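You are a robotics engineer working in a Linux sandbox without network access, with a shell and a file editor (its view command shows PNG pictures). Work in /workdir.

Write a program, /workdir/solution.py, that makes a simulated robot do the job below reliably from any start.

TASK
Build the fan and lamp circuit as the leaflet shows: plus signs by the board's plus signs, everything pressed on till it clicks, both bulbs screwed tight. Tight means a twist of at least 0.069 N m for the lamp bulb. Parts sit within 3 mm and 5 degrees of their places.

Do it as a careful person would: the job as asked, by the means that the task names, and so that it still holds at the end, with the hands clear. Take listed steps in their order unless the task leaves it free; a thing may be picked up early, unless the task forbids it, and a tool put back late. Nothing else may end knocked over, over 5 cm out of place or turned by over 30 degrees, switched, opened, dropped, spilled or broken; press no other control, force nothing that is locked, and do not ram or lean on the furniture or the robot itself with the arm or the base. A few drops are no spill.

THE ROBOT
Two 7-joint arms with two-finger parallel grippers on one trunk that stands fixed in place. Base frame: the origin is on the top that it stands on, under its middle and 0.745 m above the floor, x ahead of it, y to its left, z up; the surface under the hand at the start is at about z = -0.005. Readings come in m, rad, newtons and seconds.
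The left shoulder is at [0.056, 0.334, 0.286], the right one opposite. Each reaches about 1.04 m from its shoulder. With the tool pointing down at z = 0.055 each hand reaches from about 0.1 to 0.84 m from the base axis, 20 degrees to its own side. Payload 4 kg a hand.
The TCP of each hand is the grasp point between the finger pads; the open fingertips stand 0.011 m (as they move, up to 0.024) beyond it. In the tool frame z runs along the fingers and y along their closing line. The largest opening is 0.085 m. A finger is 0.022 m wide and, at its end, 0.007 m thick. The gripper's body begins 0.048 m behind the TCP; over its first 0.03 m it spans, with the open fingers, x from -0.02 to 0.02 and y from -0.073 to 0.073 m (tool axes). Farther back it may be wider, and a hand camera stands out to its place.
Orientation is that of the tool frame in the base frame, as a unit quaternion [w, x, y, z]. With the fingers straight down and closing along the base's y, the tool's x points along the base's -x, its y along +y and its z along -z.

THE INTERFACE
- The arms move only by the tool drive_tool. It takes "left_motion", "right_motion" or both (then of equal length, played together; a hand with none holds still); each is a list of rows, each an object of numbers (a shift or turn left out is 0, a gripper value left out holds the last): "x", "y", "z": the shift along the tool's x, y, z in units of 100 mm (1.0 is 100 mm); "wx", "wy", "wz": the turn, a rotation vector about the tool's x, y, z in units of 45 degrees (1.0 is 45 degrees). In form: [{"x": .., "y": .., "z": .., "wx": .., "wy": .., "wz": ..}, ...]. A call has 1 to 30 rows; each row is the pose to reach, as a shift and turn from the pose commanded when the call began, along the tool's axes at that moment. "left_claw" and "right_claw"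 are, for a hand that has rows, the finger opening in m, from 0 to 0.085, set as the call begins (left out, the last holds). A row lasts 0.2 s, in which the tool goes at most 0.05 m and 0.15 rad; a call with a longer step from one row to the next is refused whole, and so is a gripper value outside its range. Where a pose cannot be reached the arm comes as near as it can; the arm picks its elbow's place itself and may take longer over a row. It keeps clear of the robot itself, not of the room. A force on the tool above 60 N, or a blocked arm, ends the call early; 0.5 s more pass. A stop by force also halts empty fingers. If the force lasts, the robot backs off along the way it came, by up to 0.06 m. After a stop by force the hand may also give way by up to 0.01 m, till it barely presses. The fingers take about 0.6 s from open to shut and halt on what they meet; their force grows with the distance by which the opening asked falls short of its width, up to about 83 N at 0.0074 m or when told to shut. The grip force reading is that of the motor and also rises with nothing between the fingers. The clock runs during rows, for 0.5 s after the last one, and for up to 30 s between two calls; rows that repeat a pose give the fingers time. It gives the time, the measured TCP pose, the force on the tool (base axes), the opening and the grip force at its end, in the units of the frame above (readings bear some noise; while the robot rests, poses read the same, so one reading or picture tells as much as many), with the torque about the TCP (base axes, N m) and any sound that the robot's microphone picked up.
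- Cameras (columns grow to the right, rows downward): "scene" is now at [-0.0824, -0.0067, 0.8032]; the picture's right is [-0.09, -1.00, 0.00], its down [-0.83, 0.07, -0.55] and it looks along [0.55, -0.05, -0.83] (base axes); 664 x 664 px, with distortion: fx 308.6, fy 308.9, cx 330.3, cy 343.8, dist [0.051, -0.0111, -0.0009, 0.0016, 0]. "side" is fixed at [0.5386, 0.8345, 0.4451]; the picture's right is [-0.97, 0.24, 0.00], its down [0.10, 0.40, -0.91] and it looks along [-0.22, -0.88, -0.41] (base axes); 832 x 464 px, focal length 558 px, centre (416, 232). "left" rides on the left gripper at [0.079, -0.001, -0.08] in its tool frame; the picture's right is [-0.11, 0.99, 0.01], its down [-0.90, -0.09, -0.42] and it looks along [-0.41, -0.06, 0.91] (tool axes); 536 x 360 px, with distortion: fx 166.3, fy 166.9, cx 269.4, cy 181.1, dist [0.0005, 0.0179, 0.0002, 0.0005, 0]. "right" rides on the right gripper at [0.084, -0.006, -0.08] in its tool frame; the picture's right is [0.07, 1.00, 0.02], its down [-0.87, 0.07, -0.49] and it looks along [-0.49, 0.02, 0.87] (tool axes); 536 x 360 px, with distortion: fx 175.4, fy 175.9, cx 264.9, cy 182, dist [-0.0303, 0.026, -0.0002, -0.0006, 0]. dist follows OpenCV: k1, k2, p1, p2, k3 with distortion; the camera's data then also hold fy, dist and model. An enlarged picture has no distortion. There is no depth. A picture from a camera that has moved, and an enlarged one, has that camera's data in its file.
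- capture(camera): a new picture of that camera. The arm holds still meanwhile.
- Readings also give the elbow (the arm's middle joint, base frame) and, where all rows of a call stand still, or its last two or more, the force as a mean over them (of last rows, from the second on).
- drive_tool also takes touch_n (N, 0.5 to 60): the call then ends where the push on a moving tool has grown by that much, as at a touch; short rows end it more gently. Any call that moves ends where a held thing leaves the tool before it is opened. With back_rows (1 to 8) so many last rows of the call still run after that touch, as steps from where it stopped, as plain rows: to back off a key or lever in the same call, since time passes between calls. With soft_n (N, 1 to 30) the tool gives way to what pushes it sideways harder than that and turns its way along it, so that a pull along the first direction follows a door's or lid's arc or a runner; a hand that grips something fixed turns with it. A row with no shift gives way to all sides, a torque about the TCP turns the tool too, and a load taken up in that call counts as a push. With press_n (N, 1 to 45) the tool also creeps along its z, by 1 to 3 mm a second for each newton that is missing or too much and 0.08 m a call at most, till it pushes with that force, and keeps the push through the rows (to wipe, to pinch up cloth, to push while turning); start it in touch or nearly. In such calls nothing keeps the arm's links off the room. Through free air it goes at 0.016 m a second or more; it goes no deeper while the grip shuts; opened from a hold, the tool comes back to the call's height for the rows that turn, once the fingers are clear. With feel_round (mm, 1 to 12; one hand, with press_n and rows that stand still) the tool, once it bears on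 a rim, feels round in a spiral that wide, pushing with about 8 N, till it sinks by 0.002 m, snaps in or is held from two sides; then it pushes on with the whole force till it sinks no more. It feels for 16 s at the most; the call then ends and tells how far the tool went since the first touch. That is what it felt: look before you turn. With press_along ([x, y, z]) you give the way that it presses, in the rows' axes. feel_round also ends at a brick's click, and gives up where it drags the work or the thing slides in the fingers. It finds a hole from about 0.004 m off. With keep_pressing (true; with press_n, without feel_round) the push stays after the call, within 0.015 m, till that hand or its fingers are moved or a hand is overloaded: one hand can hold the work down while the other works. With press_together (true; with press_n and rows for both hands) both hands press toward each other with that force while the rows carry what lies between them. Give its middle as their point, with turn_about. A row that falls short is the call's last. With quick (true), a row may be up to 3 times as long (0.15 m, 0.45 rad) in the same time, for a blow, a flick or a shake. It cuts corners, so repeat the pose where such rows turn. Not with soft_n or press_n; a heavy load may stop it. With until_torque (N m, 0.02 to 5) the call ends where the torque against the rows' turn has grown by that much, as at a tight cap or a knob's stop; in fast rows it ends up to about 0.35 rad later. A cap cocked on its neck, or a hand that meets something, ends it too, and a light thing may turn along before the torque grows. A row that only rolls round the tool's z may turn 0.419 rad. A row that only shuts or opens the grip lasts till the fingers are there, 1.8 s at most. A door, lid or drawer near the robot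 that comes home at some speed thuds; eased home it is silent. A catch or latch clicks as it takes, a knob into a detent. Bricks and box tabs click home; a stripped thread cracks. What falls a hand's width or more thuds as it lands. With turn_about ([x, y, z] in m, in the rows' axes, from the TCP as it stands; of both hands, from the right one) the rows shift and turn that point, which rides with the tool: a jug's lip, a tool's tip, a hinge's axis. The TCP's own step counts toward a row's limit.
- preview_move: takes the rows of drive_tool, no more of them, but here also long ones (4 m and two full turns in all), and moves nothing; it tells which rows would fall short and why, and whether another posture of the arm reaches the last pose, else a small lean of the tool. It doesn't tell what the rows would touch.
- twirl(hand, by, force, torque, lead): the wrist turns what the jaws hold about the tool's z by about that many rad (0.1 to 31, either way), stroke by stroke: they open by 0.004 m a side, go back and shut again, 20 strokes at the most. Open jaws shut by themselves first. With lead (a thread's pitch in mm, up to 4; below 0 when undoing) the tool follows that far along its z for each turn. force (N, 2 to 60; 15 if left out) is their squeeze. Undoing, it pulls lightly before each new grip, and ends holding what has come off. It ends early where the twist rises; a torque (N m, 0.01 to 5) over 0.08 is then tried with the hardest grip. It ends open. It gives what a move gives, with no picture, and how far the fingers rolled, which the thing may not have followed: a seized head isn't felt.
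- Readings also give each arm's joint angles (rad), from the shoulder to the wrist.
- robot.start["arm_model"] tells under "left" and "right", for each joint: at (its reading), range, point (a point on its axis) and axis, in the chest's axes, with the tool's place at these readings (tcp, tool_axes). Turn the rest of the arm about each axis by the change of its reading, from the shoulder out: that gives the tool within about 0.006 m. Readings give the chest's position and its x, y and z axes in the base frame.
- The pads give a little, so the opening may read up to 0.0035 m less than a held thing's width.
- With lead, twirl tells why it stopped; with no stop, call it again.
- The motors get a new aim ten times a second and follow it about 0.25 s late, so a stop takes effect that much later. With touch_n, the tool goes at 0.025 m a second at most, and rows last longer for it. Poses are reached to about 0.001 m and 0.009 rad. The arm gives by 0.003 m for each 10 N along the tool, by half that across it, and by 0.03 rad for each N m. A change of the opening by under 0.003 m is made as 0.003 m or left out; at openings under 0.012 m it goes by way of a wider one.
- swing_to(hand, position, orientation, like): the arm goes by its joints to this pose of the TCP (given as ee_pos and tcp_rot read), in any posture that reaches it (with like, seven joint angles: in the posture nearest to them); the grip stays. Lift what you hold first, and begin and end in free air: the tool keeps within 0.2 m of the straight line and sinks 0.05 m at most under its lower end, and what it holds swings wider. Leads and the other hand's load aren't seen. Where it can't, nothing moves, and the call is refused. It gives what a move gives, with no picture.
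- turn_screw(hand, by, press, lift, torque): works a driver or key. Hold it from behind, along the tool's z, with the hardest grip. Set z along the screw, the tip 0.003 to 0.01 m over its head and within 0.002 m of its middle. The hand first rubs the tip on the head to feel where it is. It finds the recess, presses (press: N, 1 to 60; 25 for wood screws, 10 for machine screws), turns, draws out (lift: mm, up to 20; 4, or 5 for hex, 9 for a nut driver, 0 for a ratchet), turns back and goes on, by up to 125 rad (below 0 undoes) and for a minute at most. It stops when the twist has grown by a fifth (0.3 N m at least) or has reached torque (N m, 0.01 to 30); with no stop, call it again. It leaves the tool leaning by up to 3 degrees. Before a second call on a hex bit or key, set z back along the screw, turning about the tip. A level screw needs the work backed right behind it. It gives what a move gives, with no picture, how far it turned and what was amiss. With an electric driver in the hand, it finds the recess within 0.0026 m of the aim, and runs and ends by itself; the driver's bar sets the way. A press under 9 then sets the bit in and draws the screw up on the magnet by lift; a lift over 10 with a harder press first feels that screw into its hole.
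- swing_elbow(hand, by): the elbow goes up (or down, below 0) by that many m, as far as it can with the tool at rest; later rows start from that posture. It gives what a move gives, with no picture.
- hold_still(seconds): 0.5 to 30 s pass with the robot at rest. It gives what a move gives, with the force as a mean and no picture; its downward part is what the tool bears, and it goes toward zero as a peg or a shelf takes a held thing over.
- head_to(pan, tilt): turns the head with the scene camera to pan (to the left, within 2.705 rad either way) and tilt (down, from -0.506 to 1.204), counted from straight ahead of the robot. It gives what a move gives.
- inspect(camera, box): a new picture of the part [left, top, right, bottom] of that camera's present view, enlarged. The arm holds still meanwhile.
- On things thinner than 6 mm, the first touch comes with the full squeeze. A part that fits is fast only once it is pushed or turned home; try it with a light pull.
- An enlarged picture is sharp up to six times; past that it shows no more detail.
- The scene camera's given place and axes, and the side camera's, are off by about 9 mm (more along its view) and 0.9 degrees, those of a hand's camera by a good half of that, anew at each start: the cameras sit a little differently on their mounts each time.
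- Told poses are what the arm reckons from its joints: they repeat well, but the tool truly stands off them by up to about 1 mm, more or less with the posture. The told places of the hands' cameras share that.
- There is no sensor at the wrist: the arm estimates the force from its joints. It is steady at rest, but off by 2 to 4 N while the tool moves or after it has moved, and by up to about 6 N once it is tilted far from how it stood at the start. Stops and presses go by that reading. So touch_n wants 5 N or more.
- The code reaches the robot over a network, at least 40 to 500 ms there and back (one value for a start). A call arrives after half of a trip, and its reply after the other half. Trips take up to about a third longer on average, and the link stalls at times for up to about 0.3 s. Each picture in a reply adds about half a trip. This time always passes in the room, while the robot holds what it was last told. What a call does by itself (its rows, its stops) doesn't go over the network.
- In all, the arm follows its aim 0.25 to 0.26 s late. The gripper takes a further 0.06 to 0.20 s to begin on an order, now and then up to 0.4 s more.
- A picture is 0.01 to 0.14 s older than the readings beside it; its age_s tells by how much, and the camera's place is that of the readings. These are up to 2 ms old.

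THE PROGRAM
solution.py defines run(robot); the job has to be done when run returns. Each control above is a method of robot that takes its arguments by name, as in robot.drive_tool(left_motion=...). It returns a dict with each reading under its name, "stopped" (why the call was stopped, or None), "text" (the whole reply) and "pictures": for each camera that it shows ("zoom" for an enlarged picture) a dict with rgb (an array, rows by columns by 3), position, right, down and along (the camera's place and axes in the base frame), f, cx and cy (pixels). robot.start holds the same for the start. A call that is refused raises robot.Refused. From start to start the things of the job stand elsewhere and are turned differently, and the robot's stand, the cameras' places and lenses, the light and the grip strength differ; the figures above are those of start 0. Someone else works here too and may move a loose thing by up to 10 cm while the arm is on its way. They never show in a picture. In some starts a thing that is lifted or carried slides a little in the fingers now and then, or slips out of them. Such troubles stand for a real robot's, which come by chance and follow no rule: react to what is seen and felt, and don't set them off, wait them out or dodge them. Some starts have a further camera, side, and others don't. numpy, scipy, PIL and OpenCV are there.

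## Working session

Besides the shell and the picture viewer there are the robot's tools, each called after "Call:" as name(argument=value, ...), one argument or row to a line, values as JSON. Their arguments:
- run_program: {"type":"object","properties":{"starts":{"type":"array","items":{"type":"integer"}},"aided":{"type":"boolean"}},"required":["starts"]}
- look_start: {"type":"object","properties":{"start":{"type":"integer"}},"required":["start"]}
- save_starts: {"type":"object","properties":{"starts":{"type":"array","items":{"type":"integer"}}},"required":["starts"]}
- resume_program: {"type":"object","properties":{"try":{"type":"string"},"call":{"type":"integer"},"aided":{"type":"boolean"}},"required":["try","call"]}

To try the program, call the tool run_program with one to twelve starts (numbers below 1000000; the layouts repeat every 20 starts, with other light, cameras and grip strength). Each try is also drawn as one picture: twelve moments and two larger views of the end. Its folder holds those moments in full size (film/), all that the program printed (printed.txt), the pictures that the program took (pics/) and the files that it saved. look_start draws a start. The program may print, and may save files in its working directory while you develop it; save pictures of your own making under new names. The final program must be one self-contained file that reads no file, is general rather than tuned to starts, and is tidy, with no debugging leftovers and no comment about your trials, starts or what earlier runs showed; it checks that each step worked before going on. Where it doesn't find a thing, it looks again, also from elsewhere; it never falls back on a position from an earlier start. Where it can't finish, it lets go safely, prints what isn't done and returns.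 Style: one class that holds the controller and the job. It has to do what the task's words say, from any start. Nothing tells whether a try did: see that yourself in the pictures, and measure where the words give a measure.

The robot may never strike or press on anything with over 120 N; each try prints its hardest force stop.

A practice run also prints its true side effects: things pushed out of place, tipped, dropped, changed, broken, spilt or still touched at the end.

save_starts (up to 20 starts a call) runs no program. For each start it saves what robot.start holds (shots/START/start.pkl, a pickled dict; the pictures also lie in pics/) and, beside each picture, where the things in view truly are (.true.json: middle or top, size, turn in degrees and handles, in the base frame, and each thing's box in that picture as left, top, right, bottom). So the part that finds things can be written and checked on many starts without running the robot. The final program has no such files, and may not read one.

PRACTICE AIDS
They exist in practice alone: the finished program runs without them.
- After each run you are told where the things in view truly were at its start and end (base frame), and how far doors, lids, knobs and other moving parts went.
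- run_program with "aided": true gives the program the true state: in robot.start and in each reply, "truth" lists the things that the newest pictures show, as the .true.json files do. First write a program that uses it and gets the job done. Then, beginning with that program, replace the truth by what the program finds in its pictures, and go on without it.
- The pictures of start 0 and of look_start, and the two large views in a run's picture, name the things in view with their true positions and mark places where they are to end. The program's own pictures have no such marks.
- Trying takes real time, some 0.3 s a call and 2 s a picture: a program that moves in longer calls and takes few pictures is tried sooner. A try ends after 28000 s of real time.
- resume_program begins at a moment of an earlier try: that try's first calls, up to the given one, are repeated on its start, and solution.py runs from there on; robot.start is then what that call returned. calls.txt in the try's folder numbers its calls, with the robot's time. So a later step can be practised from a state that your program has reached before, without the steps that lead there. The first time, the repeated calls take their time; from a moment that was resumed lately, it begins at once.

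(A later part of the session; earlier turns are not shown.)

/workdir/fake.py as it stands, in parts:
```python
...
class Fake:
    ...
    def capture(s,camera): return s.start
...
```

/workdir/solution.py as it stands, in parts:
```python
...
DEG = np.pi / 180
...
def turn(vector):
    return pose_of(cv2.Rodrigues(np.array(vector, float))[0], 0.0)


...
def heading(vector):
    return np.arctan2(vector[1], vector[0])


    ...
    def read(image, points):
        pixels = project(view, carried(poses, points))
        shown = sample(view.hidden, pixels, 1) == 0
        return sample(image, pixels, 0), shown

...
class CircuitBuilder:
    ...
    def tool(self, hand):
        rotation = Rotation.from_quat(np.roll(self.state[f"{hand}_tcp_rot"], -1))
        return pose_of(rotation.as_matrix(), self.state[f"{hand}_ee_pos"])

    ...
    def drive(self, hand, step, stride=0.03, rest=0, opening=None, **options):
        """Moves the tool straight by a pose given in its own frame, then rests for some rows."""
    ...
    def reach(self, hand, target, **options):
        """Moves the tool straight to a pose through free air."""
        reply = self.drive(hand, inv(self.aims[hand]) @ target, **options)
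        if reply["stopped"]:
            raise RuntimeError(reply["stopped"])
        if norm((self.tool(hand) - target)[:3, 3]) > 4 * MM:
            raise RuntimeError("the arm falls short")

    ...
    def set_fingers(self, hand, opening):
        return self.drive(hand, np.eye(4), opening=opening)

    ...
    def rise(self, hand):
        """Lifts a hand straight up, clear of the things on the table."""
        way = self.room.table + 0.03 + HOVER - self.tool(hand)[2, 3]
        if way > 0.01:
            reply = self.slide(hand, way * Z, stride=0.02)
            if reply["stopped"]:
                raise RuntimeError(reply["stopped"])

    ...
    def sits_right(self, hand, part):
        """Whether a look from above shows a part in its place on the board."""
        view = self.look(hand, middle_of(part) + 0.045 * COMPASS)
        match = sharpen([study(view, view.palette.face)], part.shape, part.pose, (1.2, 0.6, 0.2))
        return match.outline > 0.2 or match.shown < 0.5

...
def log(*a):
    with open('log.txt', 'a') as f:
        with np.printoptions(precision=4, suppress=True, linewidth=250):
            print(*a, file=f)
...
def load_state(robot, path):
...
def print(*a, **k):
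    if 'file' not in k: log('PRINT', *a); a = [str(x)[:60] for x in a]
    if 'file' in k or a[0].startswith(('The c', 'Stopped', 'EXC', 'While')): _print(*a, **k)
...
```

```bash
cd /workdir && cat src/*.py > solution.py && cat >> solution.py <<'E'
def run(robot):
    c = load_state(robot, '/workdir/runs/029_start222/s0630.pkl')
    p = [p for p in c.parts if p.shape.kind == 'fan'][0]
    T = c.tool('left').copy(); T[:3, 3] = [0.3585, -0.1004, 0.0919]
    c.reach('left', T, touch_n=10); c.set_fingers('left', 0.0145)
    r = c.drive('left', turn(11 * DEG * Z), rest=2, until_torque=0.1); log(r['left_wrist_torque'], r['stopped'])
    c.set_fingers('left', 0.032); c.rise('left'); c.sits_right('left', p)
    log(heading((inv(p.pose) @ _last.pose)[:, 0]) / DEG)
E
```

```text
(no output)
```

Call:
resume_program(
  try="029_start222",
  call=630,
)

```text
start 222: the program ran to its end; ended at 1366 s after 6 calls; force stops 0; side effects: none; picture: runs/030_start222/film.png
truly, at the start (base frame, m): bridge block middle [0.361, 0.348, 0.005], turned 53.0 degrees; bridge block middle [0.409, -0.483, 0.005], turned 59.0 degrees; bridge block middle [0.517, 0.245, 0.005], turned 67.0 degrees; fuse block middle [0.097, -0.083, 0.007], turned 42.0 degrees; diode block middle [0.136, 0.25, 0.008], turned -15.0 degrees; resistor block middle [0.436, -0.333, 0.008], turned -167.0 degrees; resistor block middle [0.177, 0.06, 0.008], turned 61.0 degrees; capacitor block middle [0.331, -0.373, 0.008], turned 145.0 degrees; buzzer block middle [0.323, -0.29, 0.01], turned -84.0 degrees; lamp block middle [0.649, -0.293, 0.009], turned -97.0 degrees; lamp block middle [0.211, 0.157, 0.009], turned 32.0 degrees; motor block middle [0.004, 0.222, 0.008], turned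 -36.0 degrees; lamp bulb middle [0.484, -0.222, 0.007], turned 114.0 degrees; lamp bulb middle [0.35, 0.281, 0.007], turned -96.0 degrees; fan middle [0.161, -0.166, 0.009], turned -9.0 degrees; power pack middle [0.342, 0.203, 0.012], turned -124.0 degrees
truly, at the end (base frame, m): bridge block middle [0.44, -0.124, 0.02], turned -87.0 degrees; bridge block middle [0.275, -0.074, 0.02], turned 92.0 degrees; bridge block middle [0.434, -0.008, 0.02], turned 93.0 degrees; fuse block middle [0.431, 0.057, 0.023], turned 93.0 degrees; diode block middle [0.269, 0.049, 0.023], turned -87.0 degrees; resistor block middle [0.324, -0.04, 0.023], turned -87.0 degrees; resistor block middle [0.321, 0.017, 0.023], turned 93.0 degrees; capacitor block middle [0.329, -0.159, 0.028], turned -87.0 degrees; buzzer block middle [0.391, -0.156, 0.025], turned -87.0 degrees; lamp block middle [0.383, 0.02, 0.025], turned 93.0 degrees; lamp block middle [0.385, -0.037, 0.025], turned 93.0 degrees; motor block middle [0.358, -0.1, 0.039], turned -87.0 degrees; lamp bulb middle [0.383, 0.02, 0.044], turned 35.0 degrees; lamp bulb middle [0.385, -0.037, 0.044], turned 60.0 degrees; fan middle [0.362, -0.097, 0.069], turned 43.0 degrees; power pack middle [0.342, 0.203, 0.012], turned -124.0 degrees
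```

```bash
cd /workdir && cut -c1-250 runs/030_start222/log.txt
```

```text
  #631 t=1361.2 drive L touch_n=10 d=[0.0,-0.1,44.3] n=2 p=[0.358,-0.1008,0.0919] F=[-0.4,1.0,-0.8] w=0.032 g=0.0
  #632 t=1362.2 drive L claw=0.0145 d=[0.0,0.0,0.0] n=1 p=[0.3579,-0.1006,0.0916] F=[-0.7,1.3,-0.4] w=0.0156 g=9.1
  #633 t=1363.0 drive L until_torque=0.1 d=[0.0,0.0,0.0] n=4 p=[0.3584,-0.1008,0.0917] F=[-0.5,-0.5,0.1] w=0.0156 g=10.4 STOP stopped in row 2 (left hand): the torque grew by the amount asked
[-0.2, 0.04, 0.0] stopped in row 2 (left hand): the torque grew by the amount asked; the commanded pose is now the measured one
  #634 t=1364.2 drive L claw=0.032 d=[0.0,0.0,0.0] n=1 p=[0.3584,-0.1008,0.0916] F=[-0.9,-0.9,0.0] w=0.032 g=0.0
  #635 t=1365.4 drive L d=[0.0,0.2,-44.6] n=3 p=[0.3583,-0.1008,0.1359] F=[0.3,1.2,-1.1] w=0.032 g=0.0
  #636 picture left f=896.4
 SITS col 0.94 out 0.45 shown 1.00 [0.4 0.  0. ] 0.0
9.947665213365717
```

```bash
cd /workdir && cat src/[a-y]_*.py > solution.py && python -c "import solution" && wc -l solution.py && awk 'length>120' solution.py | wc -l && grep -nE "open\(|pickle|truth|debug|trial" solution.py; python - <<'E'
import ast,re
s=open('/workdir/solution.py').read();t=ast.parse(s)
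names=set()
for n in ast.walk(t):
    if isinstance(n,(ast.FunctionDef,ast.ClassDef)): names.add(n.name)
    if isinstance(n,ast.Name) and isinstance(n.ctx,ast.Store): names.add(n.id)
    if isinstance(n,ast.alias): names.add(n.asname or n.name)
print([n for n in names if len(re.findall(r'\b'+n+r'\b',s))<2])
E
cp -r src src_031
```

```text
2012 solution.py
0
['__init__']
```

Call:
run_program(
  starts=[231,232,233,234,235,236,237,238,239,240],
)

```text
start 231: the program ran to its end; ended at 1298 s after 614 calls; force stops 0; side effects: none; picture: runs/031_start231/film.png
truly, at the start (base frame, m): bridge block middle [0.148, -0.298, 0.007], turned 52.0 degrees; bridge block middle [0.029, -0.429, 0.007], turned 160.0 degrees; bridge block middle [0.163, -0.142, 0.007], turned 166.0 degrees; fuse block middle [0.247, -0.683, 0.01], turned 56.0 degrees; diode block middle [0.137, -0.007, 0.01], turned 50.0 degrees; resistor block middle [0.05, -0.193, 0.01], turned -43.0 degrees; resistor block middle [0.316, -0.581, 0.01], turned 17.0 degrees; capacitor block middle [0.128, -0.424, 0.01], turned -15.0 degrees; buzzer block middle [0.203, -0.272, 0.012], turned -2.0 degrees; lamp block middle [0.254, -0.047, 0.012], turned -114.0 degrees; lamp block middle [0.122, -0.211, 0.012], turned -56.0 degrees; motor block middle [0.102, -0.586, 0.01], turned 40.0 degrees; lamp bulb middle [0.387, -0.619, 0.009], turned -10.0 degrees; lamp bulb middle [0.497, -0.029, 0.009], turned 177.0 degrees; fan middle [0.389, -0.102, 0.012], turned -121.0 degrees; power pack middle [0.411, -0.713, 0.014], turned -67.0 degrees
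truly, at the end (base frame, m): bridge block middle [0.408, -0.343, 0.022], turned 86.0 degrees; bridge block middle [0.24, -0.392, 0.022], turned -94.0 degrees; bridge block middle [0.401, -0.461, 0.022], turned 87.0 degrees; fuse block middle [0.412, -0.277, 0.025], turned 86.0 degrees; diode block middle [0.248, -0.266, 0.025], turned -94.0 degrees; resistor block middle [0.297, -0.304, 0.025], turned 87.0 degrees; resistor block middle [0.293, -0.363, 0.025], turned 86.0 degrees; capacitor block middle [0.285, -0.484, 0.031], turned 86.0 degrees; buzzer block middle [0.348, -0.488, 0.028], turned -94.0 degrees; lamp block middle [0.359, -0.308, 0.027], turned -94.0 degrees; lamp block middle [0.356, -0.367, 0.027], turned -94.0 degrees; motor block middle [0.32, -0.427, 0.041], turned 86.0 degrees; lamp bulb middle [0.359, -0.308, 0.047], turned -70.0 degrees; lamp bulb middle [0.356, -0.367, 0.047], turned 19.0 degrees; fan middle [0.315, -0.424, 0.072], turned 150.0 degrees; power pack middle [0.333, -0.235, 0.03], turned -94.0 degrees
motor: stopped (right hand): the held thing left the tool; the commanded pose is now the measured one; trying again
The circuit is built.

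start 232: the program ran to its end; ended at 1337 s after 605 calls; force stops 0; side effects: none; picture: runs/031_start232/film.png
truly, at the start (base frame, m): bridge block middle [0.321, -0.282, 0.007], turned -166.0 degrees; bridge block middle [0.422, 0.255, 0.007], turned -149.0 degrees; bridge block middle [0.513, -0.336, 0.007], turned 29.0 degrees; fuse block middle [0.292, 0.227, 0.01], turned 105.0 degrees; diode block middle [0.175, 0.004, 0.01], turned -73.0 degrees; resistor block middle [0.359, -0.504, 0.01], turned -6.0 degrees; resistor block middle [0.167, -0.156, 0.01], turned 58.0 degrees; capacitor block middle [0.051, 0.225, 0.01], turned 154.0 degrees; buzzer block middle [0.088, 0.065, 0.012], turned 168.0 degrees; lamp block middle [0.619, 0.209, 0.012], turned 36.0 degrees; lamp block middle [0.175, -0.385, 0.012], turned 39.0 degrees; motor block middle [0.32, -0.374, 0.01], turned 174.0 degrees; lamp bulb middle [0.418, -0.42, 0.009], turned -91.0 degrees; lamp bulb middle [0.539, 0.242, 0.009], turned -93.0 degrees; fan middle [0.482, 0.198, 0.012], turned 37.0 degrees; power pack middle [0.45, -0.275, 0.015], turned 52.0 degrees
truly, at the end (base frame, m): bridge block middle [0.289, -0.108, 0.022], turned -89.0 degrees; bridge block middle [0.454, -0.163, 0.023], turned 91.0 degrees; bridge block middle [0.452, -0.046, 0.022], turned 91.0 degrees; fuse block middle [0.45, 0.02, 0.025], turned 91.0 degrees; diode block middle [0.287, 0.016, 0.026], turned -89.0 degrees; resistor block middle [0.339, -0.075, 0.026], turned 91.0 degrees; resistor block middle [0.338, -0.017, 0.026], turned 91.0 degrees; capacitor block middle [0.341, -0.196, 0.031], turned -89.0 degrees; buzzer block middle [0.404, -0.194, 0.028], turned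 91.0 degrees; lamp block middle [0.4, -0.016, 0.027], turned -89.0 degrees; lamp block middle [0.401, -0.074, 0.027], turned 91.0 degrees; motor block middle [0.372, -0.137, 0.041], turned 91.0 degrees; lamp bulb middle [0.4, -0.016, 0.047], turned -168.0 degrees; lamp bulb middle [0.401, -0.074, 0.047], turned 163.0 degrees; fan middle [0.377, -0.134, 0.072], turned 31.0 degrees; power pack middle [0.368, 0.055, 0.03], turned -89.0 degrees
bridge: it no longer lies as it did; trying again
red bulb: stopped (left hand): the arm was blocked; the commanded pose is now the measured one; trying again
red bulb: stopped (left hand): the arm was blocked; the commanded pose is now the measured one; trying again
The circuit is built.

start 233: the program ran to its end; ended at 1259 s after 585 calls; force stops 0; side effects: none; picture: runs/031_start233/film.png
truly, at the start (base frame, m): bridge block middle [0.312, 0.196, 0.002], turned 112.0 degrees; bridge block middle [0.258, -0.327, 0.002], turned 97.0 degrees; bridge block middle [0.54, 0.407, 0.002], turned -105.0 degrees; fuse block middle [0.209, -0.402, 0.005], turned -41.0 degrees; diode block middle [0.514, 0.268, 0.005], turned 90.0 degrees; resistor block middle [0.448, 0.214, 0.005], turned -90.0 degrees; resistor block middle [0.086, 0.178, 0.005], turned -88.0 degrees; capacitor block middle [0.547, -0.325, 0.005], turned 36.0 degrees; buzzer block middle [0.18, -0.141, 0.007], turned 34.0 degrees; lamp block middle [0.57, -0.399, 0.007], turned 157.0 degrees; lamp block middle [0.407, -0.25, 0.007], turned 0.0 degrees; motor block middle [0.22, 0.196, 0.005], turned -123.0 degrees; lamp bulb middle [0.393, -0.321, 0.004], turned -14.0 degrees; lamp bulb middle [0.401, 0.388, 0.004], turned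 57.0 degrees; fan middle [0.288, 0.273, 0.007], turned 82.0 degrees; power pack middle [0.301, -0.233, 0.009], turned 42.0 degrees
truly, at the end (base frame, m): bridge block middle [0.426, -0.019, 0.016], turned 92.0 degrees; bridge block middle [0.43, -0.126, 0.016], turned 92.0 degrees; bridge block middle [0.279, -0.079, 0.016], turned -88.0 degrees; fuse block middle [0.424, 0.04, 0.019], turned -88.0 degrees; diode block middle [0.275, 0.035, 0.019], turned -88.0 degrees; resistor block middle [0.322, 0.005, 0.019], turned -88.0 degrees; resistor block middle [0.324, -0.048, 0.019], turned -88.0 degrees; capacitor block middle [0.328, -0.158, 0.024], turned 92.0 degrees; buzzer block middle [0.385, -0.155, 0.021], turned 92.0 degrees; lamp block middle [0.379, 0.007, 0.021], turned -88.0 degrees; lamp block middle [0.381, -0.046, 0.021], turned 92.0 degrees; motor block middle [0.354, -0.103, 0.034], turned -88.0 degrees; lamp bulb middle [0.379, 0.007, 0.039], turned -148.0 degrees; lamp bulb middle [0.381, -0.046, 0.039], turned -147.0 degrees; fan middle [0.359, -0.1, 0.061], turned 33.0 degrees; power pack middle [0.348, 0.071, 0.023], turned -88.0 degrees
The circuit is built.

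start 234: the program ran to its end; ended at 1336 s after 582 calls; force stops 0; side effects: none; picture: runs/031_start234/film.png
truly, at the start (base frame, m): bridge block middle [0.199, 0.004, 0.003], turned 129.0 degrees; bridge block middle [0.184, -0.234, 0.003], turned 32.0 degrees; bridge block middle [0.428, 0.378, 0.003], turned -161.0 degrees; fuse block middle [0.43, 0.213, 0.005], turned 173.0 degrees; diode block middle [0.602, 0.344, 0.006], turned 108.0 degrees; resistor block middle [0.254, -0.236, 0.006], turned 3.0 degrees; resistor block middle [0.15, -0.042, 0.006], turned -174.0 degrees; capacitor block middle [0.514, 0.306, 0.006], turned -67.0 degrees; buzzer block middle [0.12, 0.159, 0.008], turned 153.0 degrees; lamp block middle [0.375, -0.327, 0.007], turned 83.0 degrees; lamp block middle [0.2, -0.327, 0.007], turned 120.0 degrees; motor block middle [0.638, -0.362, 0.006], turned -111.0 degrees; lamp bulb middle [0.474, -0.287, 0.005], turned 135.0 degrees; lamp bulb middle [0.359, 0.3, 0.005], turned 140.0 degrees; fan middle [0.267, 0.168, 0.007], turned -16.0 degrees; power pack middle [0.637, -0.274, 0.01], turned 146.0 degrees
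truly, at the end (base frame, m): bridge block middle [0.453, -0.024, 0.016], turned 97.0 degrees; bridge block middle [0.465, -0.125, 0.016], turned 96.0 degrees; bridge block middle [0.318, -0.092, 0.016], turned 97.0 degrees; fuse block middle [0.446, 0.032, 0.019], turned 97.0 degrees; diode block middle [0.306, 0.015, 0.019], turned -83.0 degrees; resistor block middle [0.359, -0.059, 0.019], turned 97.0 degrees; resistor block middle [0.353, -0.009, 0.019], turned -83.0 degrees; capacitor block middle [0.371, -0.162, 0.024], turned 97.0 degrees; buzzer block middle [0.425, -0.156, 0.021], turned 97.0 degrees; lamp block middle [0.406, -0.003, 0.02], turned 97.0 degrees; lamp block middle [0.412, -0.053, 0.02], turned 97.0 degrees; motor block middle [0.392, -0.11, 0.033], turned 97.0 degrees; lamp bulb middle [0.406, -0.003, 0.038], turned 35.0 degrees; lamp bulb middle [0.412, -0.053, 0.038], turned 64.0 degrees; fan middle [0.392, -0.115, 0.059], turned -83.0 degrees; power pack middle [0.372, 0.055, 0.023], turned -83.0 degrees
buzzer: it no longer lies as it did; trying again
The circuit is built.

start 235: the program ran to its end; ended at 1291 s after 571 calls; force stops 0; side effects: none; picture: runs/031_start235/film.png
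truly, at the start (base frame, m): bridge block middle [0.294, -0.141, -0.001], turned 168.0 degrees; bridge block middle [0.537, 0.424, -0.001], turned -94.0 degrees; bridge block middle [0.415, 0.318, -0.001], turned 149.0 degrees; fuse block middle [0.404, -0.301, 0.002], turned -88.0 degrees; diode block middle [0.277, 0.462, 0.002], turned -66.0 degrees; resistor block middle [0.171, 0.231, 0.002], turned 149.0 degrees; resistor block middle [0.21, -0.297, 0.002], turned 98.0 degrees; capacitor block middle [0.289, -0.238, 0.002], turned 60.0 degrees; buzzer block middle [0.324, 0.342, 0.004], turned 96.0 degrees; lamp block middle [0.133, -0.095, 0.003], turned 25.0 degrees; lamp block middle [0.259, 0.376, 0.003], turned -63.0 degrees; motor block middle [0.225, 0.316, 0.002], turned 129.0 degrees; lamp bulb middle [0.563, -0.147, 0.001], turned -34.0 degrees; lamp bulb middle [0.373, 0.413, 0.001], turned -48.0 degrees; fan middle [0.454, -0.048, 0.003], turned 87.0 degrees; power pack middle [0.538, -0.224, 0.006], turned -68.0 degrees
truly, at the end (base frame, m): bridge block middle [0.402, 0.022, 0.012], turned -86.0 degrees; bridge block middle [0.257, 0.063, 0.013], turned -86.0 degrees; bridge block middle [0.395, 0.124, 0.013], turned 94.0 degrees; fuse block middle [0.391, 0.181, 0.015], turned -86.0 degrees; diode block middle [0.249, 0.171, 0.015], turned -86.0 degrees; resistor block middle [0.295, 0.144, 0.015], turned 94.0 degrees; resistor block middle [0.299, 0.094, 0.015], turned -86.0 degrees; capacitor block middle [0.306, -0.011, 0.02], turned 94.0 degrees; buzzer block middle [0.36, -0.007, 0.017], turned 94.0 degrees; lamp block middle [0.349, 0.148, 0.017], turned 94.0 degrees; lamp block middle [0.353, 0.098, 0.017], turned -86.0 degrees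; motor block middle [0.329, 0.042, 0.029], turned -86.0 degrees; lamp bulb middle [0.349, 0.148, 0.034], turned -97.0 degrees; lamp bulb middle [0.353, 0.098, 0.034], turned -159.0 degrees; fan middle [0.334, 0.045, 0.056], turned 34.0 degrees; power pack middle [0.318, 0.208, 0.019], turned -86.0 degrees
resistor: the other arm is in the way; trying again
resistor: the other arm is in the way; trying again
resistor: the other arm is in the way; trying again
The circuit is built.

start 236: the program ran to its end; ended at 1423 s after 630 calls; force stops 0; side effects: none; picture: runs/031_start236/film.png
truly, at the start (base frame, m): bridge block middle [0.52, 0.368, 0.007], turned -141.0 degrees; bridge block middle [0.446, 0.226, 0.007], turned -167.0 degrees; bridge block middle [0.142, -0.211, 0.007], turned -80.0 degrees; fuse block middle [0.213, -0.162, 0.009], turned -81.0 degrees; diode block middle [0.185, -0.01, 0.01], turned 101.0 degrees; resistor block middle [0.467, -0.33, 0.01], turned -3.0 degrees; resistor block middle [0.143, 0.219, 0.01], turned 90.0 degrees; capacitor block middle [0.438, -0.197, 0.01], turned -103.0 degrees; buzzer block middle [0.253, 0.203, 0.012], turned -128.0 degrees; lamp block middle [0.349, -0.281, 0.011], turned -36.0 degrees; lamp block middle [0.207, 0.09, 0.011], turned -62.0 degrees; motor block middle [0.407, 0.304, 0.01], turned -80.0 degrees; lamp bulb middle [0.409, -0.377, 0.009], turned -98.0 degrees; lamp bulb middle [0.497, 0.265, 0.009], turned 53.0 degrees; fan middle [0.312, -0.387, 0.011], turned 134.0 degrees; power pack middle [0.61, 0.337, 0.014], turned 13.0 degrees
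truly, at the end (base frame, m): bridge block middle [0.435, -0.096, 0.021], turned 88.0 degrees; bridge block middle [0.439, 0.013, 0.021], turned 88.0 degrees; bridge block middle [0.283, -0.037, 0.021], turned -92.0 degrees; fuse block middle [0.441, 0.075, 0.024], turned -92.0 degrees; diode block middle [0.288, 0.08, 0.024], turned -92.0 degrees; resistor block middle [0.332, -0.008, 0.024], turned 88.0 degrees; resistor block middle [0.334, 0.046, 0.024], turned 88.0 degrees; capacitor block middle [0.328, -0.121, 0.029], turned 88.0 degrees; buzzer block middle [0.386, -0.123, 0.026], turned 88.0 degrees; lamp block middle [0.392, 0.044, 0.026], turned 88.0 degrees; lamp block middle [0.39, -0.01, 0.026], turned -92.0 degrees; motor block middle [0.359, -0.068, 0.039], turned -92.0 degrees; lamp bulb middle [0.392, 0.044, 0.044], turned -21.0 degrees; lamp bulb middle [0.39, -0.01, 0.044], turned -23.0 degrees; fan middle [0.354, -0.065, 0.067], turned 148.0 degrees; power pack middle [0.365, 0.112, 0.028], turned -92.0 degrees
bridge: it no longer lies as it did; trying again
motor: the arm falls short; trying again
The circuit is built.

start 237: the program ran to its end; ended at 1512 s after 681 calls; force stops 0; side effects: none; picture: runs/031_start237/film.png
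truly, at the start (base frame, m): bridge block middle [0.181, -0.173, 0.004], turned 119.0 degrees; bridge block middle [0.317, 0.027, 0.004], turned -162.0 degrees; bridge block middle [0.109, -0.428, 0.004], turned -165.0 degrees; fuse block middle [0.397, -0.671, 0.006], turned 74.0 degrees; diode block middle [0.171, -0.071, 0.007], turned -116.0 degrees; resistor block middle [0.229, -0.802, 0.007], turned 132.0 degrees; resistor block middle [0.345, -0.042, 0.007], turned 12.0 degrees; capacitor block middle [0.292, -0.608, 0.007], turned -115.0 degrees; buzzer block middle [0.123, -0.695, 0.009], turned 150.0 degrees; lamp block middle [0.097, -0.041, 0.008], turned -43.0 degrees; lamp block middle [0.131, -0.259, 0.008], turned -174.0 degrees; motor block middle [0.367, -0.571, 0.007], turned 33.0 degrees; lamp bulb middle [0.501, -0.706, 0.006], turned -109.0 degrees; lamp bulb middle [0.369, -0.098, 0.006], turned 86.0 degrees; fan middle [0.539, -0.025, 0.008], turned 11.0 degrees; power pack middle [0.027, -0.644, 0.011], turned 58.0 degrees
truly, at the end (base frame, m): bridge block middle [0.355, -0.358, 0.018], turned 88.0 degrees; bridge block middle [0.204, -0.407, 0.018], turned -92.0 degrees; bridge block middle [0.352, -0.465, 0.018], turned 88.0 degrees; fuse block middle [0.357, -0.298, 0.02], turned 88.0 degrees; diode block middle [0.208, -0.293, 0.021], turned -92.0 degrees; resistor block middle [0.251, -0.379, 0.021], turned 88.0 degrees; resistor block middle [0.253, -0.326, 0.021], turned -92.0 degrees; capacitor block middle [0.248, -0.489, 0.026], turned -92.0 degrees; buzzer block middle [0.305, -0.491, 0.023], turned -92.0 degrees; lamp block middle [0.31, -0.328, 0.022], turned -92.0 degrees; lamp block middle [0.308, -0.381, 0.022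], turned 89.0 degrees; motor block middle [0.278, -0.437, 0.035], turned -92.0 degrees; lamp bulb middle [0.31, -0.328, 0.041], turned 96.0 degrees; lamp bulb middle [0.308, -0.381, 0.041], turned 96.0 degrees; fan middle [0.273, -0.434, 0.063], turned 149.0 degrees; power pack middle [0.283, -0.262, 0.025], turned -91.0 degrees
bridge: stopped (right hand): the held thing left the tool; the commanded pose is now the measured one; trying again
fuse: stopped in row 5 (right hand): the held thing left the tool; the commanded pose is now the measured one; trying again
fuse: it no longer lies as it did; trying again
The circuit is built.

start 238: the program ran to its end; ended at 1219 s after 558 calls; force stops 0; side effects: none; picture: runs/031_start238/film.png
truly, at the start (base frame, m): bridge block middle [0.417, 0.382, 0.006], turned 31.0 degrees; bridge block middle [0.292, 0.243, 0.006], turned -1.0 degrees; bridge block middle [0.188, 0.038, 0.006], turned 151.0 degrees; fuse block middle [0.362, -0.415, 0.009], turned -59.0 degrees; diode block middle [0.182, 0.16, 0.009], turned -50.0 degrees; resistor block middle [0.392, 0.221, 0.009], turned -43.0 degrees; resistor block middle [0.533, 0.391, 0.009], turned -101.0 degrees; capacitor block middle [0.243, -0.142, 0.009], turned 61.0 degrees; buzzer block middle [0.582, 0.34, 0.011], turned 15.0 degrees; lamp block middle [0.204, 0.406, 0.01], turned 113.0 degrees; lamp block middle [0.323, -0.331, 0.01], turned 80.0 degrees; motor block middle [0.402, -0.236, 0.009], turned 68.0 degrees; lamp bulb middle [0.245, -0.216, 0.008], turned 75.0 degrees; lamp bulb middle [0.369, 0.308, 0.008], turned -138.0 degrees; fan middle [0.109, -0.124, 0.01], turned -178.0 degrees; power pack middle [0.494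, -0.291, 0.013], turned -41.0 degrees
truly, at the end (base frame, m): bridge block middle [0.269, 0.009, 0.02], turned -94.0 degrees; bridge block middle [0.422, 0.05, 0.02], turned -95.0 degrees; bridge block middle [0.413, -0.056, 0.02], turned 85.0 degrees; fuse block middle [0.427, 0.109, 0.023], turned 85.0 degrees; diode block middle [0.279, 0.122, 0.023], turned -95.0 degrees; resistor block middle [0.322, 0.087, 0.023], turned -95.0 degrees; resistor block middle [0.318, 0.034, 0.023], turned 85.0 degrees; capacitor block middle [0.308, -0.075, 0.028], turned -95.0 degrees; buzzer block middle [0.365, -0.08, 0.025], turned -95.0 degrees; lamp block middle [0.378, 0.082, 0.024], turned 85.0 degrees; lamp block middle [0.374, 0.029, 0.024], turned 85.0 degrees; motor block middle [0.341, -0.025, 0.037], turned -95.0 degrees; lamp bulb middle [0.378, 0.082, 0.043], turned 124.0 degrees; lamp bulb middle [0.374, 0.029, 0.043], turned -147.0 degrees; fan middle [0.337, -0.021, 0.065], turned 144.0 degrees; power pack middle [0.356, 0.148, 0.027], turned -95.0 degrees
The circuit is built.

start 239: the program ran to its end; ended at 1358 s after 551 calls; force stops 0; side effects: none; picture: runs/031_start239/film.png
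truly, at the start (base frame, m): bridge block middle [0.19, 0.11, -0.001], turned -101.0 degrees; bridge block middle [0.504, 0.108, -0.001], turned 98.0 degrees; bridge block middle [0.163, -0.228, -0.001], turned 56.0 degrees; fuse block middle [0.193, 0.009, 0.001], turned 120.0 degrees; diode block middle [0.312, -0.215, 0.001], turned -83.0 degrees; resistor block middle [0.625, -0.294, 0.001], turned 158.0 degrees; resistor block middle [0.207, 0.189, 0.001], turned -29.0 degrees; capacitor block middle [0.482, 0.209, 0.001], turned -83.0 degrees; buzzer block middle [0.481, 0.001, 0.003], turned 86.0 degrees; lamp block middle [0.486, 0.367, 0.003], turned -79.0 degrees; lamp block middle [0.215, -0.168, 0.003], turned 97.0 degrees; motor block middle [0.221, -0.238, 0.001], turned 57.0 degrees; lamp bulb middle [0.521, -0.354, 0.001], turned 138.0 degrees; lamp bulb middle [0.273, 0.276, 0.001], turned -100.0 degrees; fan middle [0.26, 0.15, 0.003], turned -97.0 degrees; power pack middle [0.417, -0.32, 0.005], turned 68.0 degrees
truly, at the end (base frame, m): bridge block middle [0.284, -0.047, 0.012], turned -94.0 degrees; bridge block middle [0.431, -0.006, 0.012], turned 86.0 degrees; bridge block middle [0.423, -0.108, 0.012], turned 86.0 degrees; fuse block middle [0.435, 0.052, 0.014], turned 86.0 degrees; diode block middle [0.292, 0.062, 0.015], turned -94.0 degrees; resistor block middle [0.33, -0.022, 0.015], turned -94.0 degrees; resistor block middle [0.334, 0.029, 0.015], turned -94.0 degrees; capacitor block middle [0.323, -0.127, 0.019], turned -94.0 degrees; buzzer block middle [0.377, -0.131, 0.017], turned 86.0 degrees; lamp block middle [0.388, 0.025, 0.016], turned -94.0 degrees; lamp block middle [0.385, -0.026, 0.016], turned 86.0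 degrees; motor block middle [0.353, -0.078, 0.029], turned 86.0 degrees; lamp bulb middle [0.388, 0.025, 0.034], turned -104.0 degrees; lamp bulb middle [0.385, -0.026, 0.034], turned -161.0 degrees; fan middle [0.353, -0.083, 0.055], turned -94.0 degrees; power pack middle [0.366, 0.089, 0.019], turned -94.0 degrees
The circuit is built.

start 240: the program ran to its end; ended at 1177 s after 540 calls; force stops 0; side effects: none; picture: runs/031_start240/film.png
truly, at the start (base frame, m): bridge block middle [0.368, 0.147, 0.003], turned 83.0 degrees; bridge block middle [0.254, -0.3, 0.003], turned -177.0 degrees; bridge block middle [0.325, 0.389, 0.003], turned 108.0 degrees; fuse block middle [0.465, 0.152, 0.005], turned 81.0 degrees; diode block middle [0.268, -0.368, 0.005], turned -16.0 degrees; resistor block middle [0.107, 0.06, 0.005], turned 176.0 degrees; resistor block middle [0.388, -0.279, 0.005], turned 159.0 degrees; capacitor block middle [0.252, 0.312, 0.005], turned -75.0 degrees; buzzer block middle [0.46, -0.482, 0.007], turned 164.0 degrees; lamp block middle [0.534, 0.287, 0.007], turned 124.0 degrees; lamp block middle [0.114, -0.219, 0.007], turned 63.0 degrees; motor block middle [0.22, 0.151, 0.005], turned 46.0 degrees; lamp bulb middle [0.589, -0.29, 0.005], turned -57.0 degrees; lamp bulb middle [0.267, 0.267, 0.005], turned 98.0 degrees; fan middle [0.236, -0.236, 0.007], turned -131.0 degrees; power pack middle [0.201, 0.199, 0.009], turned -83.0 degrees
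truly, at the end (base frame, m): bridge block middle [0.402, -0.013, 0.017], turned 91.0 degrees; bridge block middle [0.403, -0.116, 0.016], turned -89.0 degrees; bridge block middle [0.26, -0.067, 0.016], turned 91.0 degrees; fuse block middle [0.401, 0.044, 0.019], turned 91.0 degrees; diode block middle [0.258, 0.042, 0.019], turned -89.0 degrees; resistor block middle [0.303, 0.013, 0.019], turned 91.0 degrees; resistor block middle [0.303, -0.038, 0.019], turned -89.0 degrees; capacitor block middle [0.305, -0.143, 0.024], turned 91.0 degrees; buzzer block middle [0.359, -0.143, 0.021], turned 91.0 degrees; lamp block middle [0.357, 0.013, 0.02], turned 91.0 degrees; lamp block middle [0.358, -0.037, 0.02], turned 91.0 degrees; motor block middle [0.332, -0.092, 0.033], turned -89.0 degrees; lamp bulb middle [0.357, 0.013, 0.038], turned -66.0 degrees; lamp bulb middle [0.358, -0.037, 0.038], turned -125.0 degrees; fan middle [0.332, -0.097, 0.059], turned -89.0 degrees; power pack middle [0.329, 0.075, 0.023], turned -89.0 degrees
The circuit is built.
```

```bash
cd /workdir && ls runs/031_start232/film | head -20; grep -n -i "block" runs/031_start232/calls.txt | head -5 | cut -c1-300; sed -n 470,474p runs/031_start232/calls.txt | cut -c1-400; grep -n twirl runs/031_start232/calls.txt | cut -c1-120
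```

```text
00_0s.png
01_38s.png
02_83s.png
03_142s.png
04_209s.png
05_294s.png
06_416s.png
07_578s.png
08_751s.png
09_933s.png
10_1130s.png
11_1337s.png
470 850.2 s inspect
471 850.5 s inspect
472 852.1 s drive_tool
473 852.3 s inspect
474 854.4 s drive_tool
518:518 1018.6 s twirl
519:519 1054.0 s twirl
520:520 1065.1 s twirl
557:557 1210.0 s twirl
558:558 1223.8 s twirl
559:559 1234.7 s twirl
```

```bash
cd /workdir && python - <<'E'
import cv2,glob,numpy as np
ims=[]
for s in range(231,241):
    f=sorted(glob.glob(f'runs/031_start{s}/pics/*.png'))[-1]
    im=cv2.imread(f);im=cv2.resize(im,(400,268));im=(255*(im/255.)**0.7).astype(np.uint8)
    cv2.putText(im,str(s),(4,18),0,.6,(0,255,255),2);ims.append(im)
ims+=[ims[0]*0]*2
cv2.imwrite('tmp/end.png',np.vstack([np.hstack(ims[i:i+4]) for i in (0,4,8)]))
E
```

```text
(no output)
```

View /workdir/runs/031_start232/film.png

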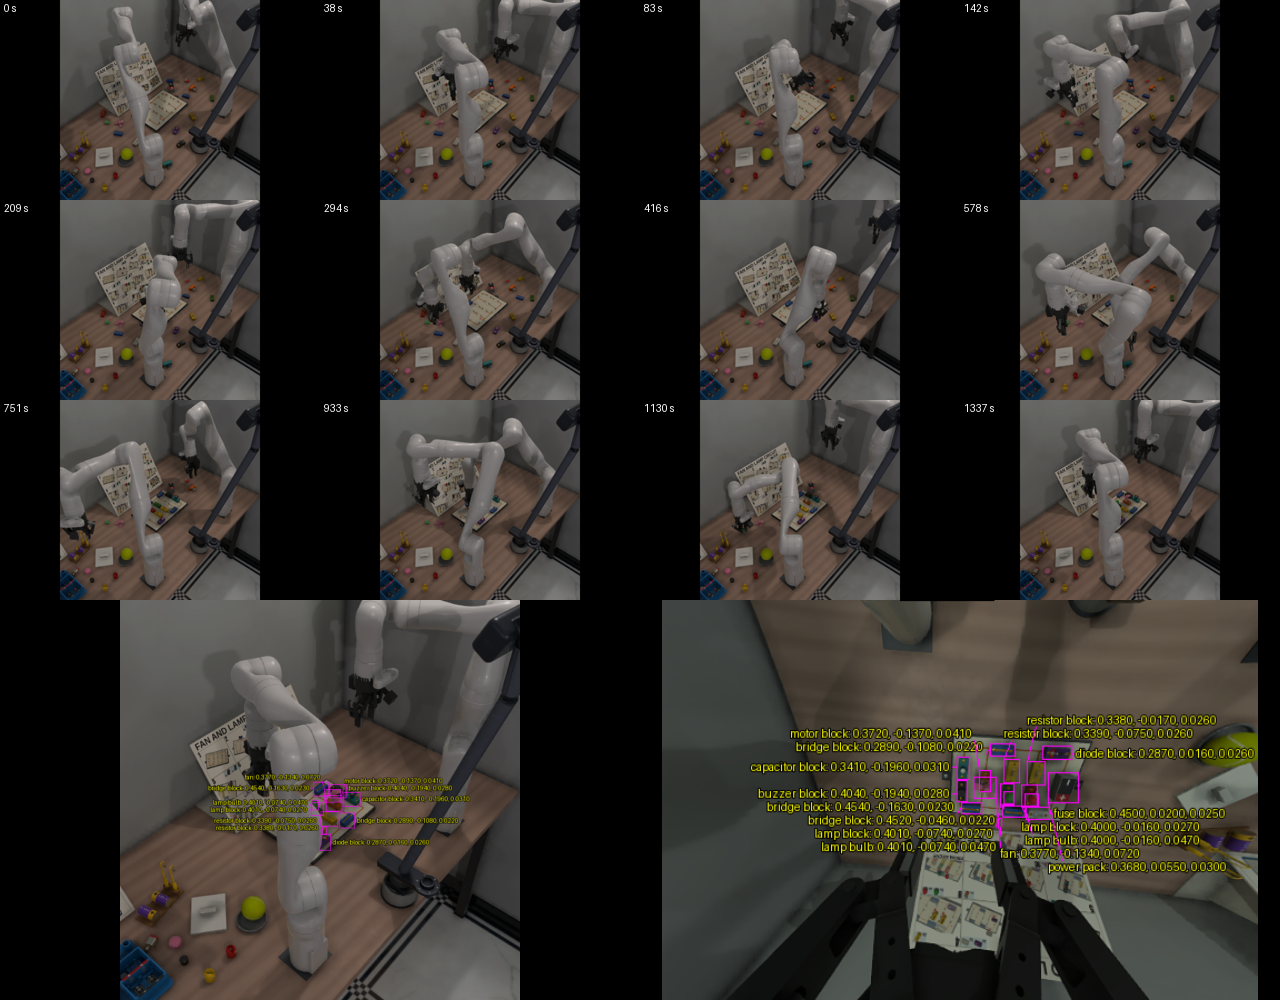

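View /workdir/tmp/end.png

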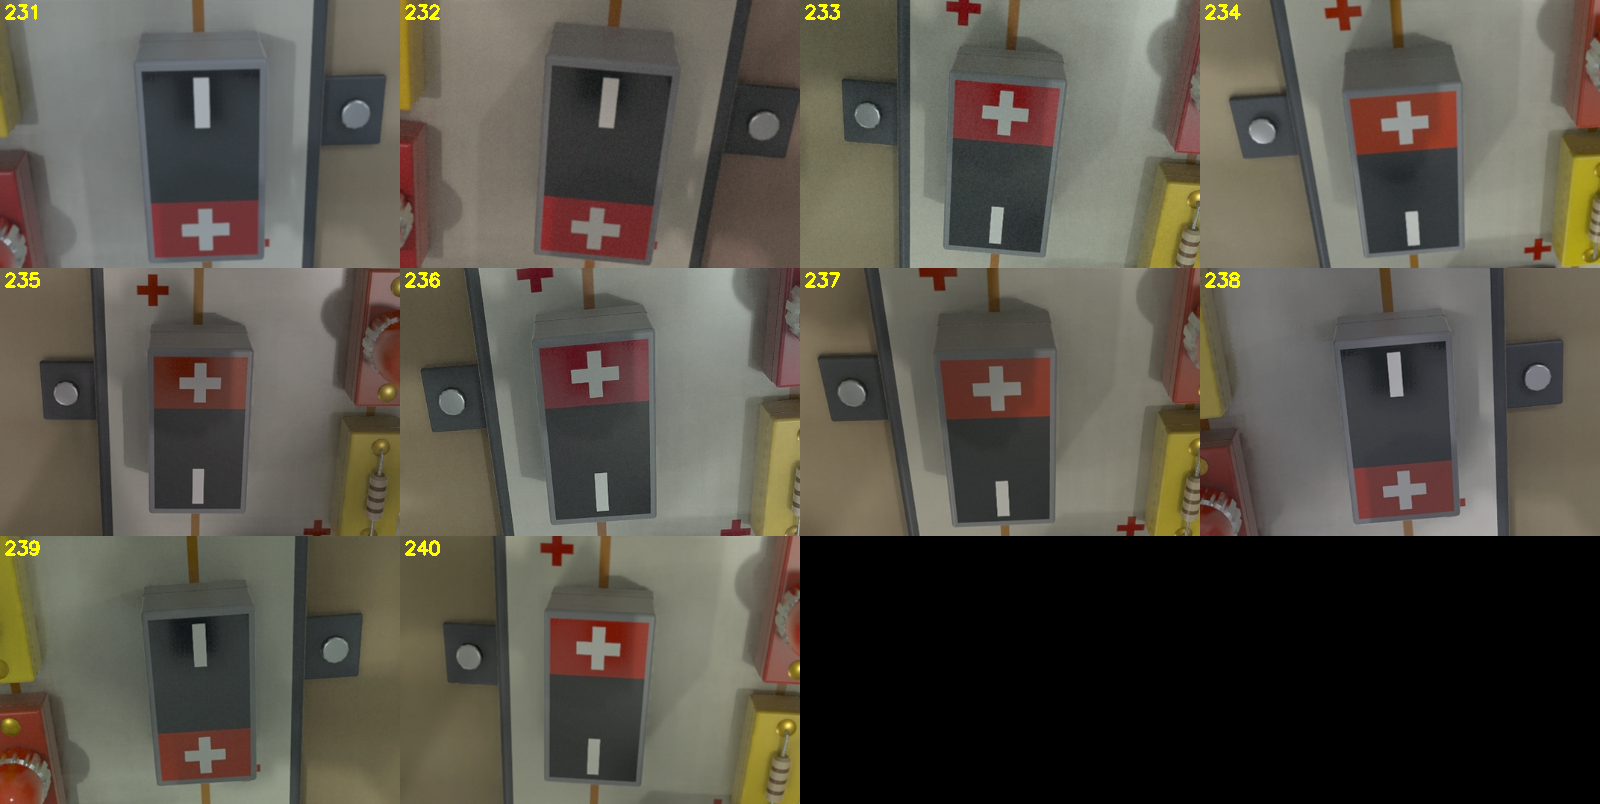

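```bash
cd /workdir && cp solution.py final_031.py && cat src/*.py > solution.py && sed -n 440,516p runs/031_start232/calls.txt | awk '{printf "%s:%s:%s ", $1,$2,substr($4,1,2)}'
```

```text
440:788.0:in 441:790.3:dr 442:790.5:in 443:792.5:dr 444:794.3:dr 445:796.1:dr 446:799.5:sw 447:802.4:sw 448:803.8:dr 449:805.7:dr 450:806.9:dr 451:808.8:dr 452:812.1:sw 453:814.8:sw 454:815.0:in 455:815.3:in 456:817.5:dr 457:817.6:in 458:821.7:dr 459:822.9:dr 460:824.8:dr 461:828.4:sw 462:830.4:dr 463:831.4:dr 464:833.1:dr 465:841.5:dr 466:842.6:dr 467:845.0:dr 468:845.1:in 469:850.1:sw 470:850.2:in 471:850.5:in 472:852.1:dr 473:852.3:in 474:854.4:dr 475:855.7:dr 476:857.5:dr 477:861.6:sw 478:863.0:dr 479:864.9:dr 480:865.9:dr 481:867.8:dr 482:873.3:sw 483:876.5:sw 484:877.8:sw 485:879.6:sw 486:883.1:sw 487:886.5:sw 488:889.1:sw 489:889.2:in 490:889.5:in 491:891.0:dr 492:891.1:in 493:894.1:dr 494:895.3:dr 495:897.2:dr 496:901.4:sw 497:904.5:sw 498:906.7:dr 499:908.6:dr 500:909.8:dr 501:911.7:dr 502:915.9:sw 503:917.1:sw 504:920.9:sw 505:921.1:in 506:921.3:in 507:923.0:dr 508:923.1:in 509:925.5:dr 510:926.7:dr 511:928.5:dr 512:932.0:sw 513:933.4:dr 514:934.4:dr 515:936.3:dr 516:953.6:dr 
```

Call:
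run_program(
  starts=[232],
)

```text
start 232: the program ran to its end; ended at 1284 s after 599 calls; force stops 0; side effects: none; picture: runs/032_start232/film.png
truly, at the start (base frame, m): bridge block middle [0.321, -0.282, 0.007], turned -166.0 degrees; bridge block middle [0.422, 0.255, 0.007], turned -149.0 degrees; bridge block middle [0.513, -0.336, 0.007], turned 29.0 degrees; fuse block middle [0.292, 0.227, 0.01], turned 105.0 degrees; diode block middle [0.175, 0.004, 0.01], turned -73.0 degrees; resistor block middle [0.359, -0.504, 0.01], turned -6.0 degrees; resistor block middle [0.167, -0.156, 0.01], turned 58.0 degrees; capacitor block middle [0.051, 0.225, 0.01], turned 154.0 degrees; buzzer block middle [0.088, 0.065, 0.012], turned 168.0 degrees; lamp block middle [0.619, 0.209, 0.012], turned 36.0 degrees; lamp block middle [0.175, -0.385, 0.012], turned 39.0 degrees; motor block middle [0.32, -0.374, 0.01], turned 174.0 degrees; lamp bulb middle [0.418, -0.42, 0.009], turned -91.0 degrees; lamp bulb middle [0.539, 0.242, 0.009], turned -93.0 degrees; fan middle [0.482, 0.198, 0.012], turned 37.0 degrees; power pack middle [0.45, -0.275, 0.015], turned 52.0 degrees
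truly, at the end (base frame, m): bridge block middle [0.451, -0.046, 0.022], turned -88.0 degrees; bridge block middle [0.289, -0.108, 0.022], turned 92.0 degrees; bridge block middle [0.454, -0.163, 0.022], turned 92.0 degrees; fuse block middle [0.45, 0.02, 0.025], turned 91.0 degrees; diode block middle [0.287, 0.016, 0.026], turned -89.0 degrees; resistor block middle [0.339, -0.075, 0.026], turned 91.0 degrees; resistor block middle [0.338, -0.017, 0.026], turned 91.0 degrees; capacitor block middle [0.342, -0.195, 0.031], turned -89.0 degrees; buzzer block middle [0.404, -0.194, 0.028], turned 91.0 degrees; lamp block middle [0.4, -0.016, 0.027], turned -89.0 degrees; lamp block middle [0.401, -0.074, 0.027], turned 91.0 degrees; motor block middle [0.372, -0.137, 0.041], turned 92.0 degrees; lamp bulb middle [0.4, -0.016, 0.047], turned 168.0 degrees; lamp bulb middle [0.401, -0.074, 0.047], turned 134.0 degrees; fan middle [0.377, -0.134, 0.071], turned 32.0 degrees; power pack middle [0.368, 0.055, 0.03], turned -89.0 degrees
The circuit is built.
```

```bash
cd /workdir && cat > solution.py <<'E'
def run(robot):
    print(robot.start["text"][:1100]); print(robot.start.get("stopped"))
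    robot.hold_still(seconds=0.5)
E
```

```text
(no output)
```

Call:
resume_program(
  try="031_start232",
  call=484,
)

```text
start 232: the program ran to its end; ended at 879 s after 1 calls; force stops 0; side effects: none; picture: runs/033_start232/film.png
truly, at the start (base frame, m): bridge block middle [0.321, -0.282, 0.007], turned -166.0 degrees; bridge block middle [0.422, 0.255, 0.007], turned -149.0 degrees; bridge block middle [0.513, -0.336, 0.007], turned 29.0 degrees; fuse block middle [0.292, 0.227, 0.01], turned 105.0 degrees; diode block middle [0.175, 0.004, 0.01], turned -73.0 degrees; resistor block middle [0.359, -0.504, 0.01], turned -6.0 degrees; resistor block middle [0.167, -0.156, 0.01], turned 58.0 degrees; capacitor block middle [0.051, 0.225, 0.01], turned 154.0 degrees; buzzer block middle [0.088, 0.065, 0.012], turned 168.0 degrees; lamp block middle [0.619, 0.209, 0.012], turned 36.0 degrees; lamp block middle [0.175, -0.385, 0.012], turned 39.0 degrees; motor block middle [0.32, -0.374, 0.01], turned 174.0 degrees; lamp bulb middle [0.418, -0.42, 0.009], turned -91.0 degrees; lamp bulb middle [0.539, 0.242, 0.009], turned -93.0 degrees; fan middle [0.482, 0.198, 0.012], turned 37.0 degrees; power pack middle [0.45, -0.275, 0.015], turned 52.0 degrees
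truly, at the end (base frame, m): bridge block middle [0.289, -0.108, 0.022], turned -89.0 degrees; bridge block middle [0.454, -0.163, 0.023], turned 91.0 degrees; bridge block middle [0.452, -0.046, 0.022], turned 91.0 degrees; fuse block middle [0.45, 0.02, 0.025], turned 91.0 degrees; diode block middle [0.287, 0.016, 0.026], turned -89.0 degrees; resistor block middle [0.339, -0.075, 0.026], turned 91.0 degrees; resistor block middle [0.338, -0.017, 0.026], turned 91.0 degrees; capacitor block middle [0.341, -0.196, 0.031], turned -89.0 degrees; buzzer block middle [0.404, -0.194, 0.028], turned 91.0 degrees; lamp block middle [0.4, -0.016, 0.027], turned -89.0 degrees; lamp block middle [0.401, -0.074, 0.027], turned 91.0 degrees; motor block middle [0.372, -0.137, 0.042], turned 91.0 degrees; lamp bulb middle [0.544, -0.423, 0.009], turned -142.0 degrees; lamp bulb middle [0.539, 0.242, 0.009], turned -93.0 degrees; fan middle [0.482, 0.198, 0.012], turned 37.0 degrees; power pack middle [0.45, -0.275, 0.015], turned 52.0 degrees
clock: 877.8
left_ee_pos: [0.6416, 0.3794, 0.282]
left_tcp_rot: [-0.323, 0.853, 0.352, 0.209]
left_wrist_force: [0.1, -0.7, 0.7]
left_wrist_torque: [-0.04, 0.03, 0.03]
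left_grip_width: 0.0392
left_gripper_force: 0.0
left_joint angles: [0.866, 1.037, 1.412, 1.25, -0.307, 1.225, -0.552]
left_elbow: [0.305, 0.0591, 0.4949]
right_ee_pos: [0.2014, -0.4716, 0.4193]
right_tcp_rot: [-0.002, -0.382, 0.924, 0.0]
right_wrist_force: [1.3, -0.2, 0.1]
right_wrist_torque: [0.15, 0.34, 0.0]
right_grip_width: 0.0396
right_gripper_force: 0.1
right_joint angles: [0.176, -0.377, 0.557, 1.733, 0.201, 1.731, -1.979]
right_elbow: [-0.088, -0.363, 0.6779]
chest position: [-0.0001, -0.0002, 0.2857]
chest axes: [[1.0, -0.0001, 0.0], [0.0001, 1.0, 0.0], [0.0, 0.0, 1.0]]
None
```

```bash
cd /workdir && cat > solution.py <<'E'
def run(robot):
    print([l for l in robot.start["text"].split("\n") if not l.startswith(("right", "chest"))]); print(robot.start.get("stopped"))
    robot.capture(camera="left"); robot.capture(camera="scene")
E
```

```text
(no output)
```

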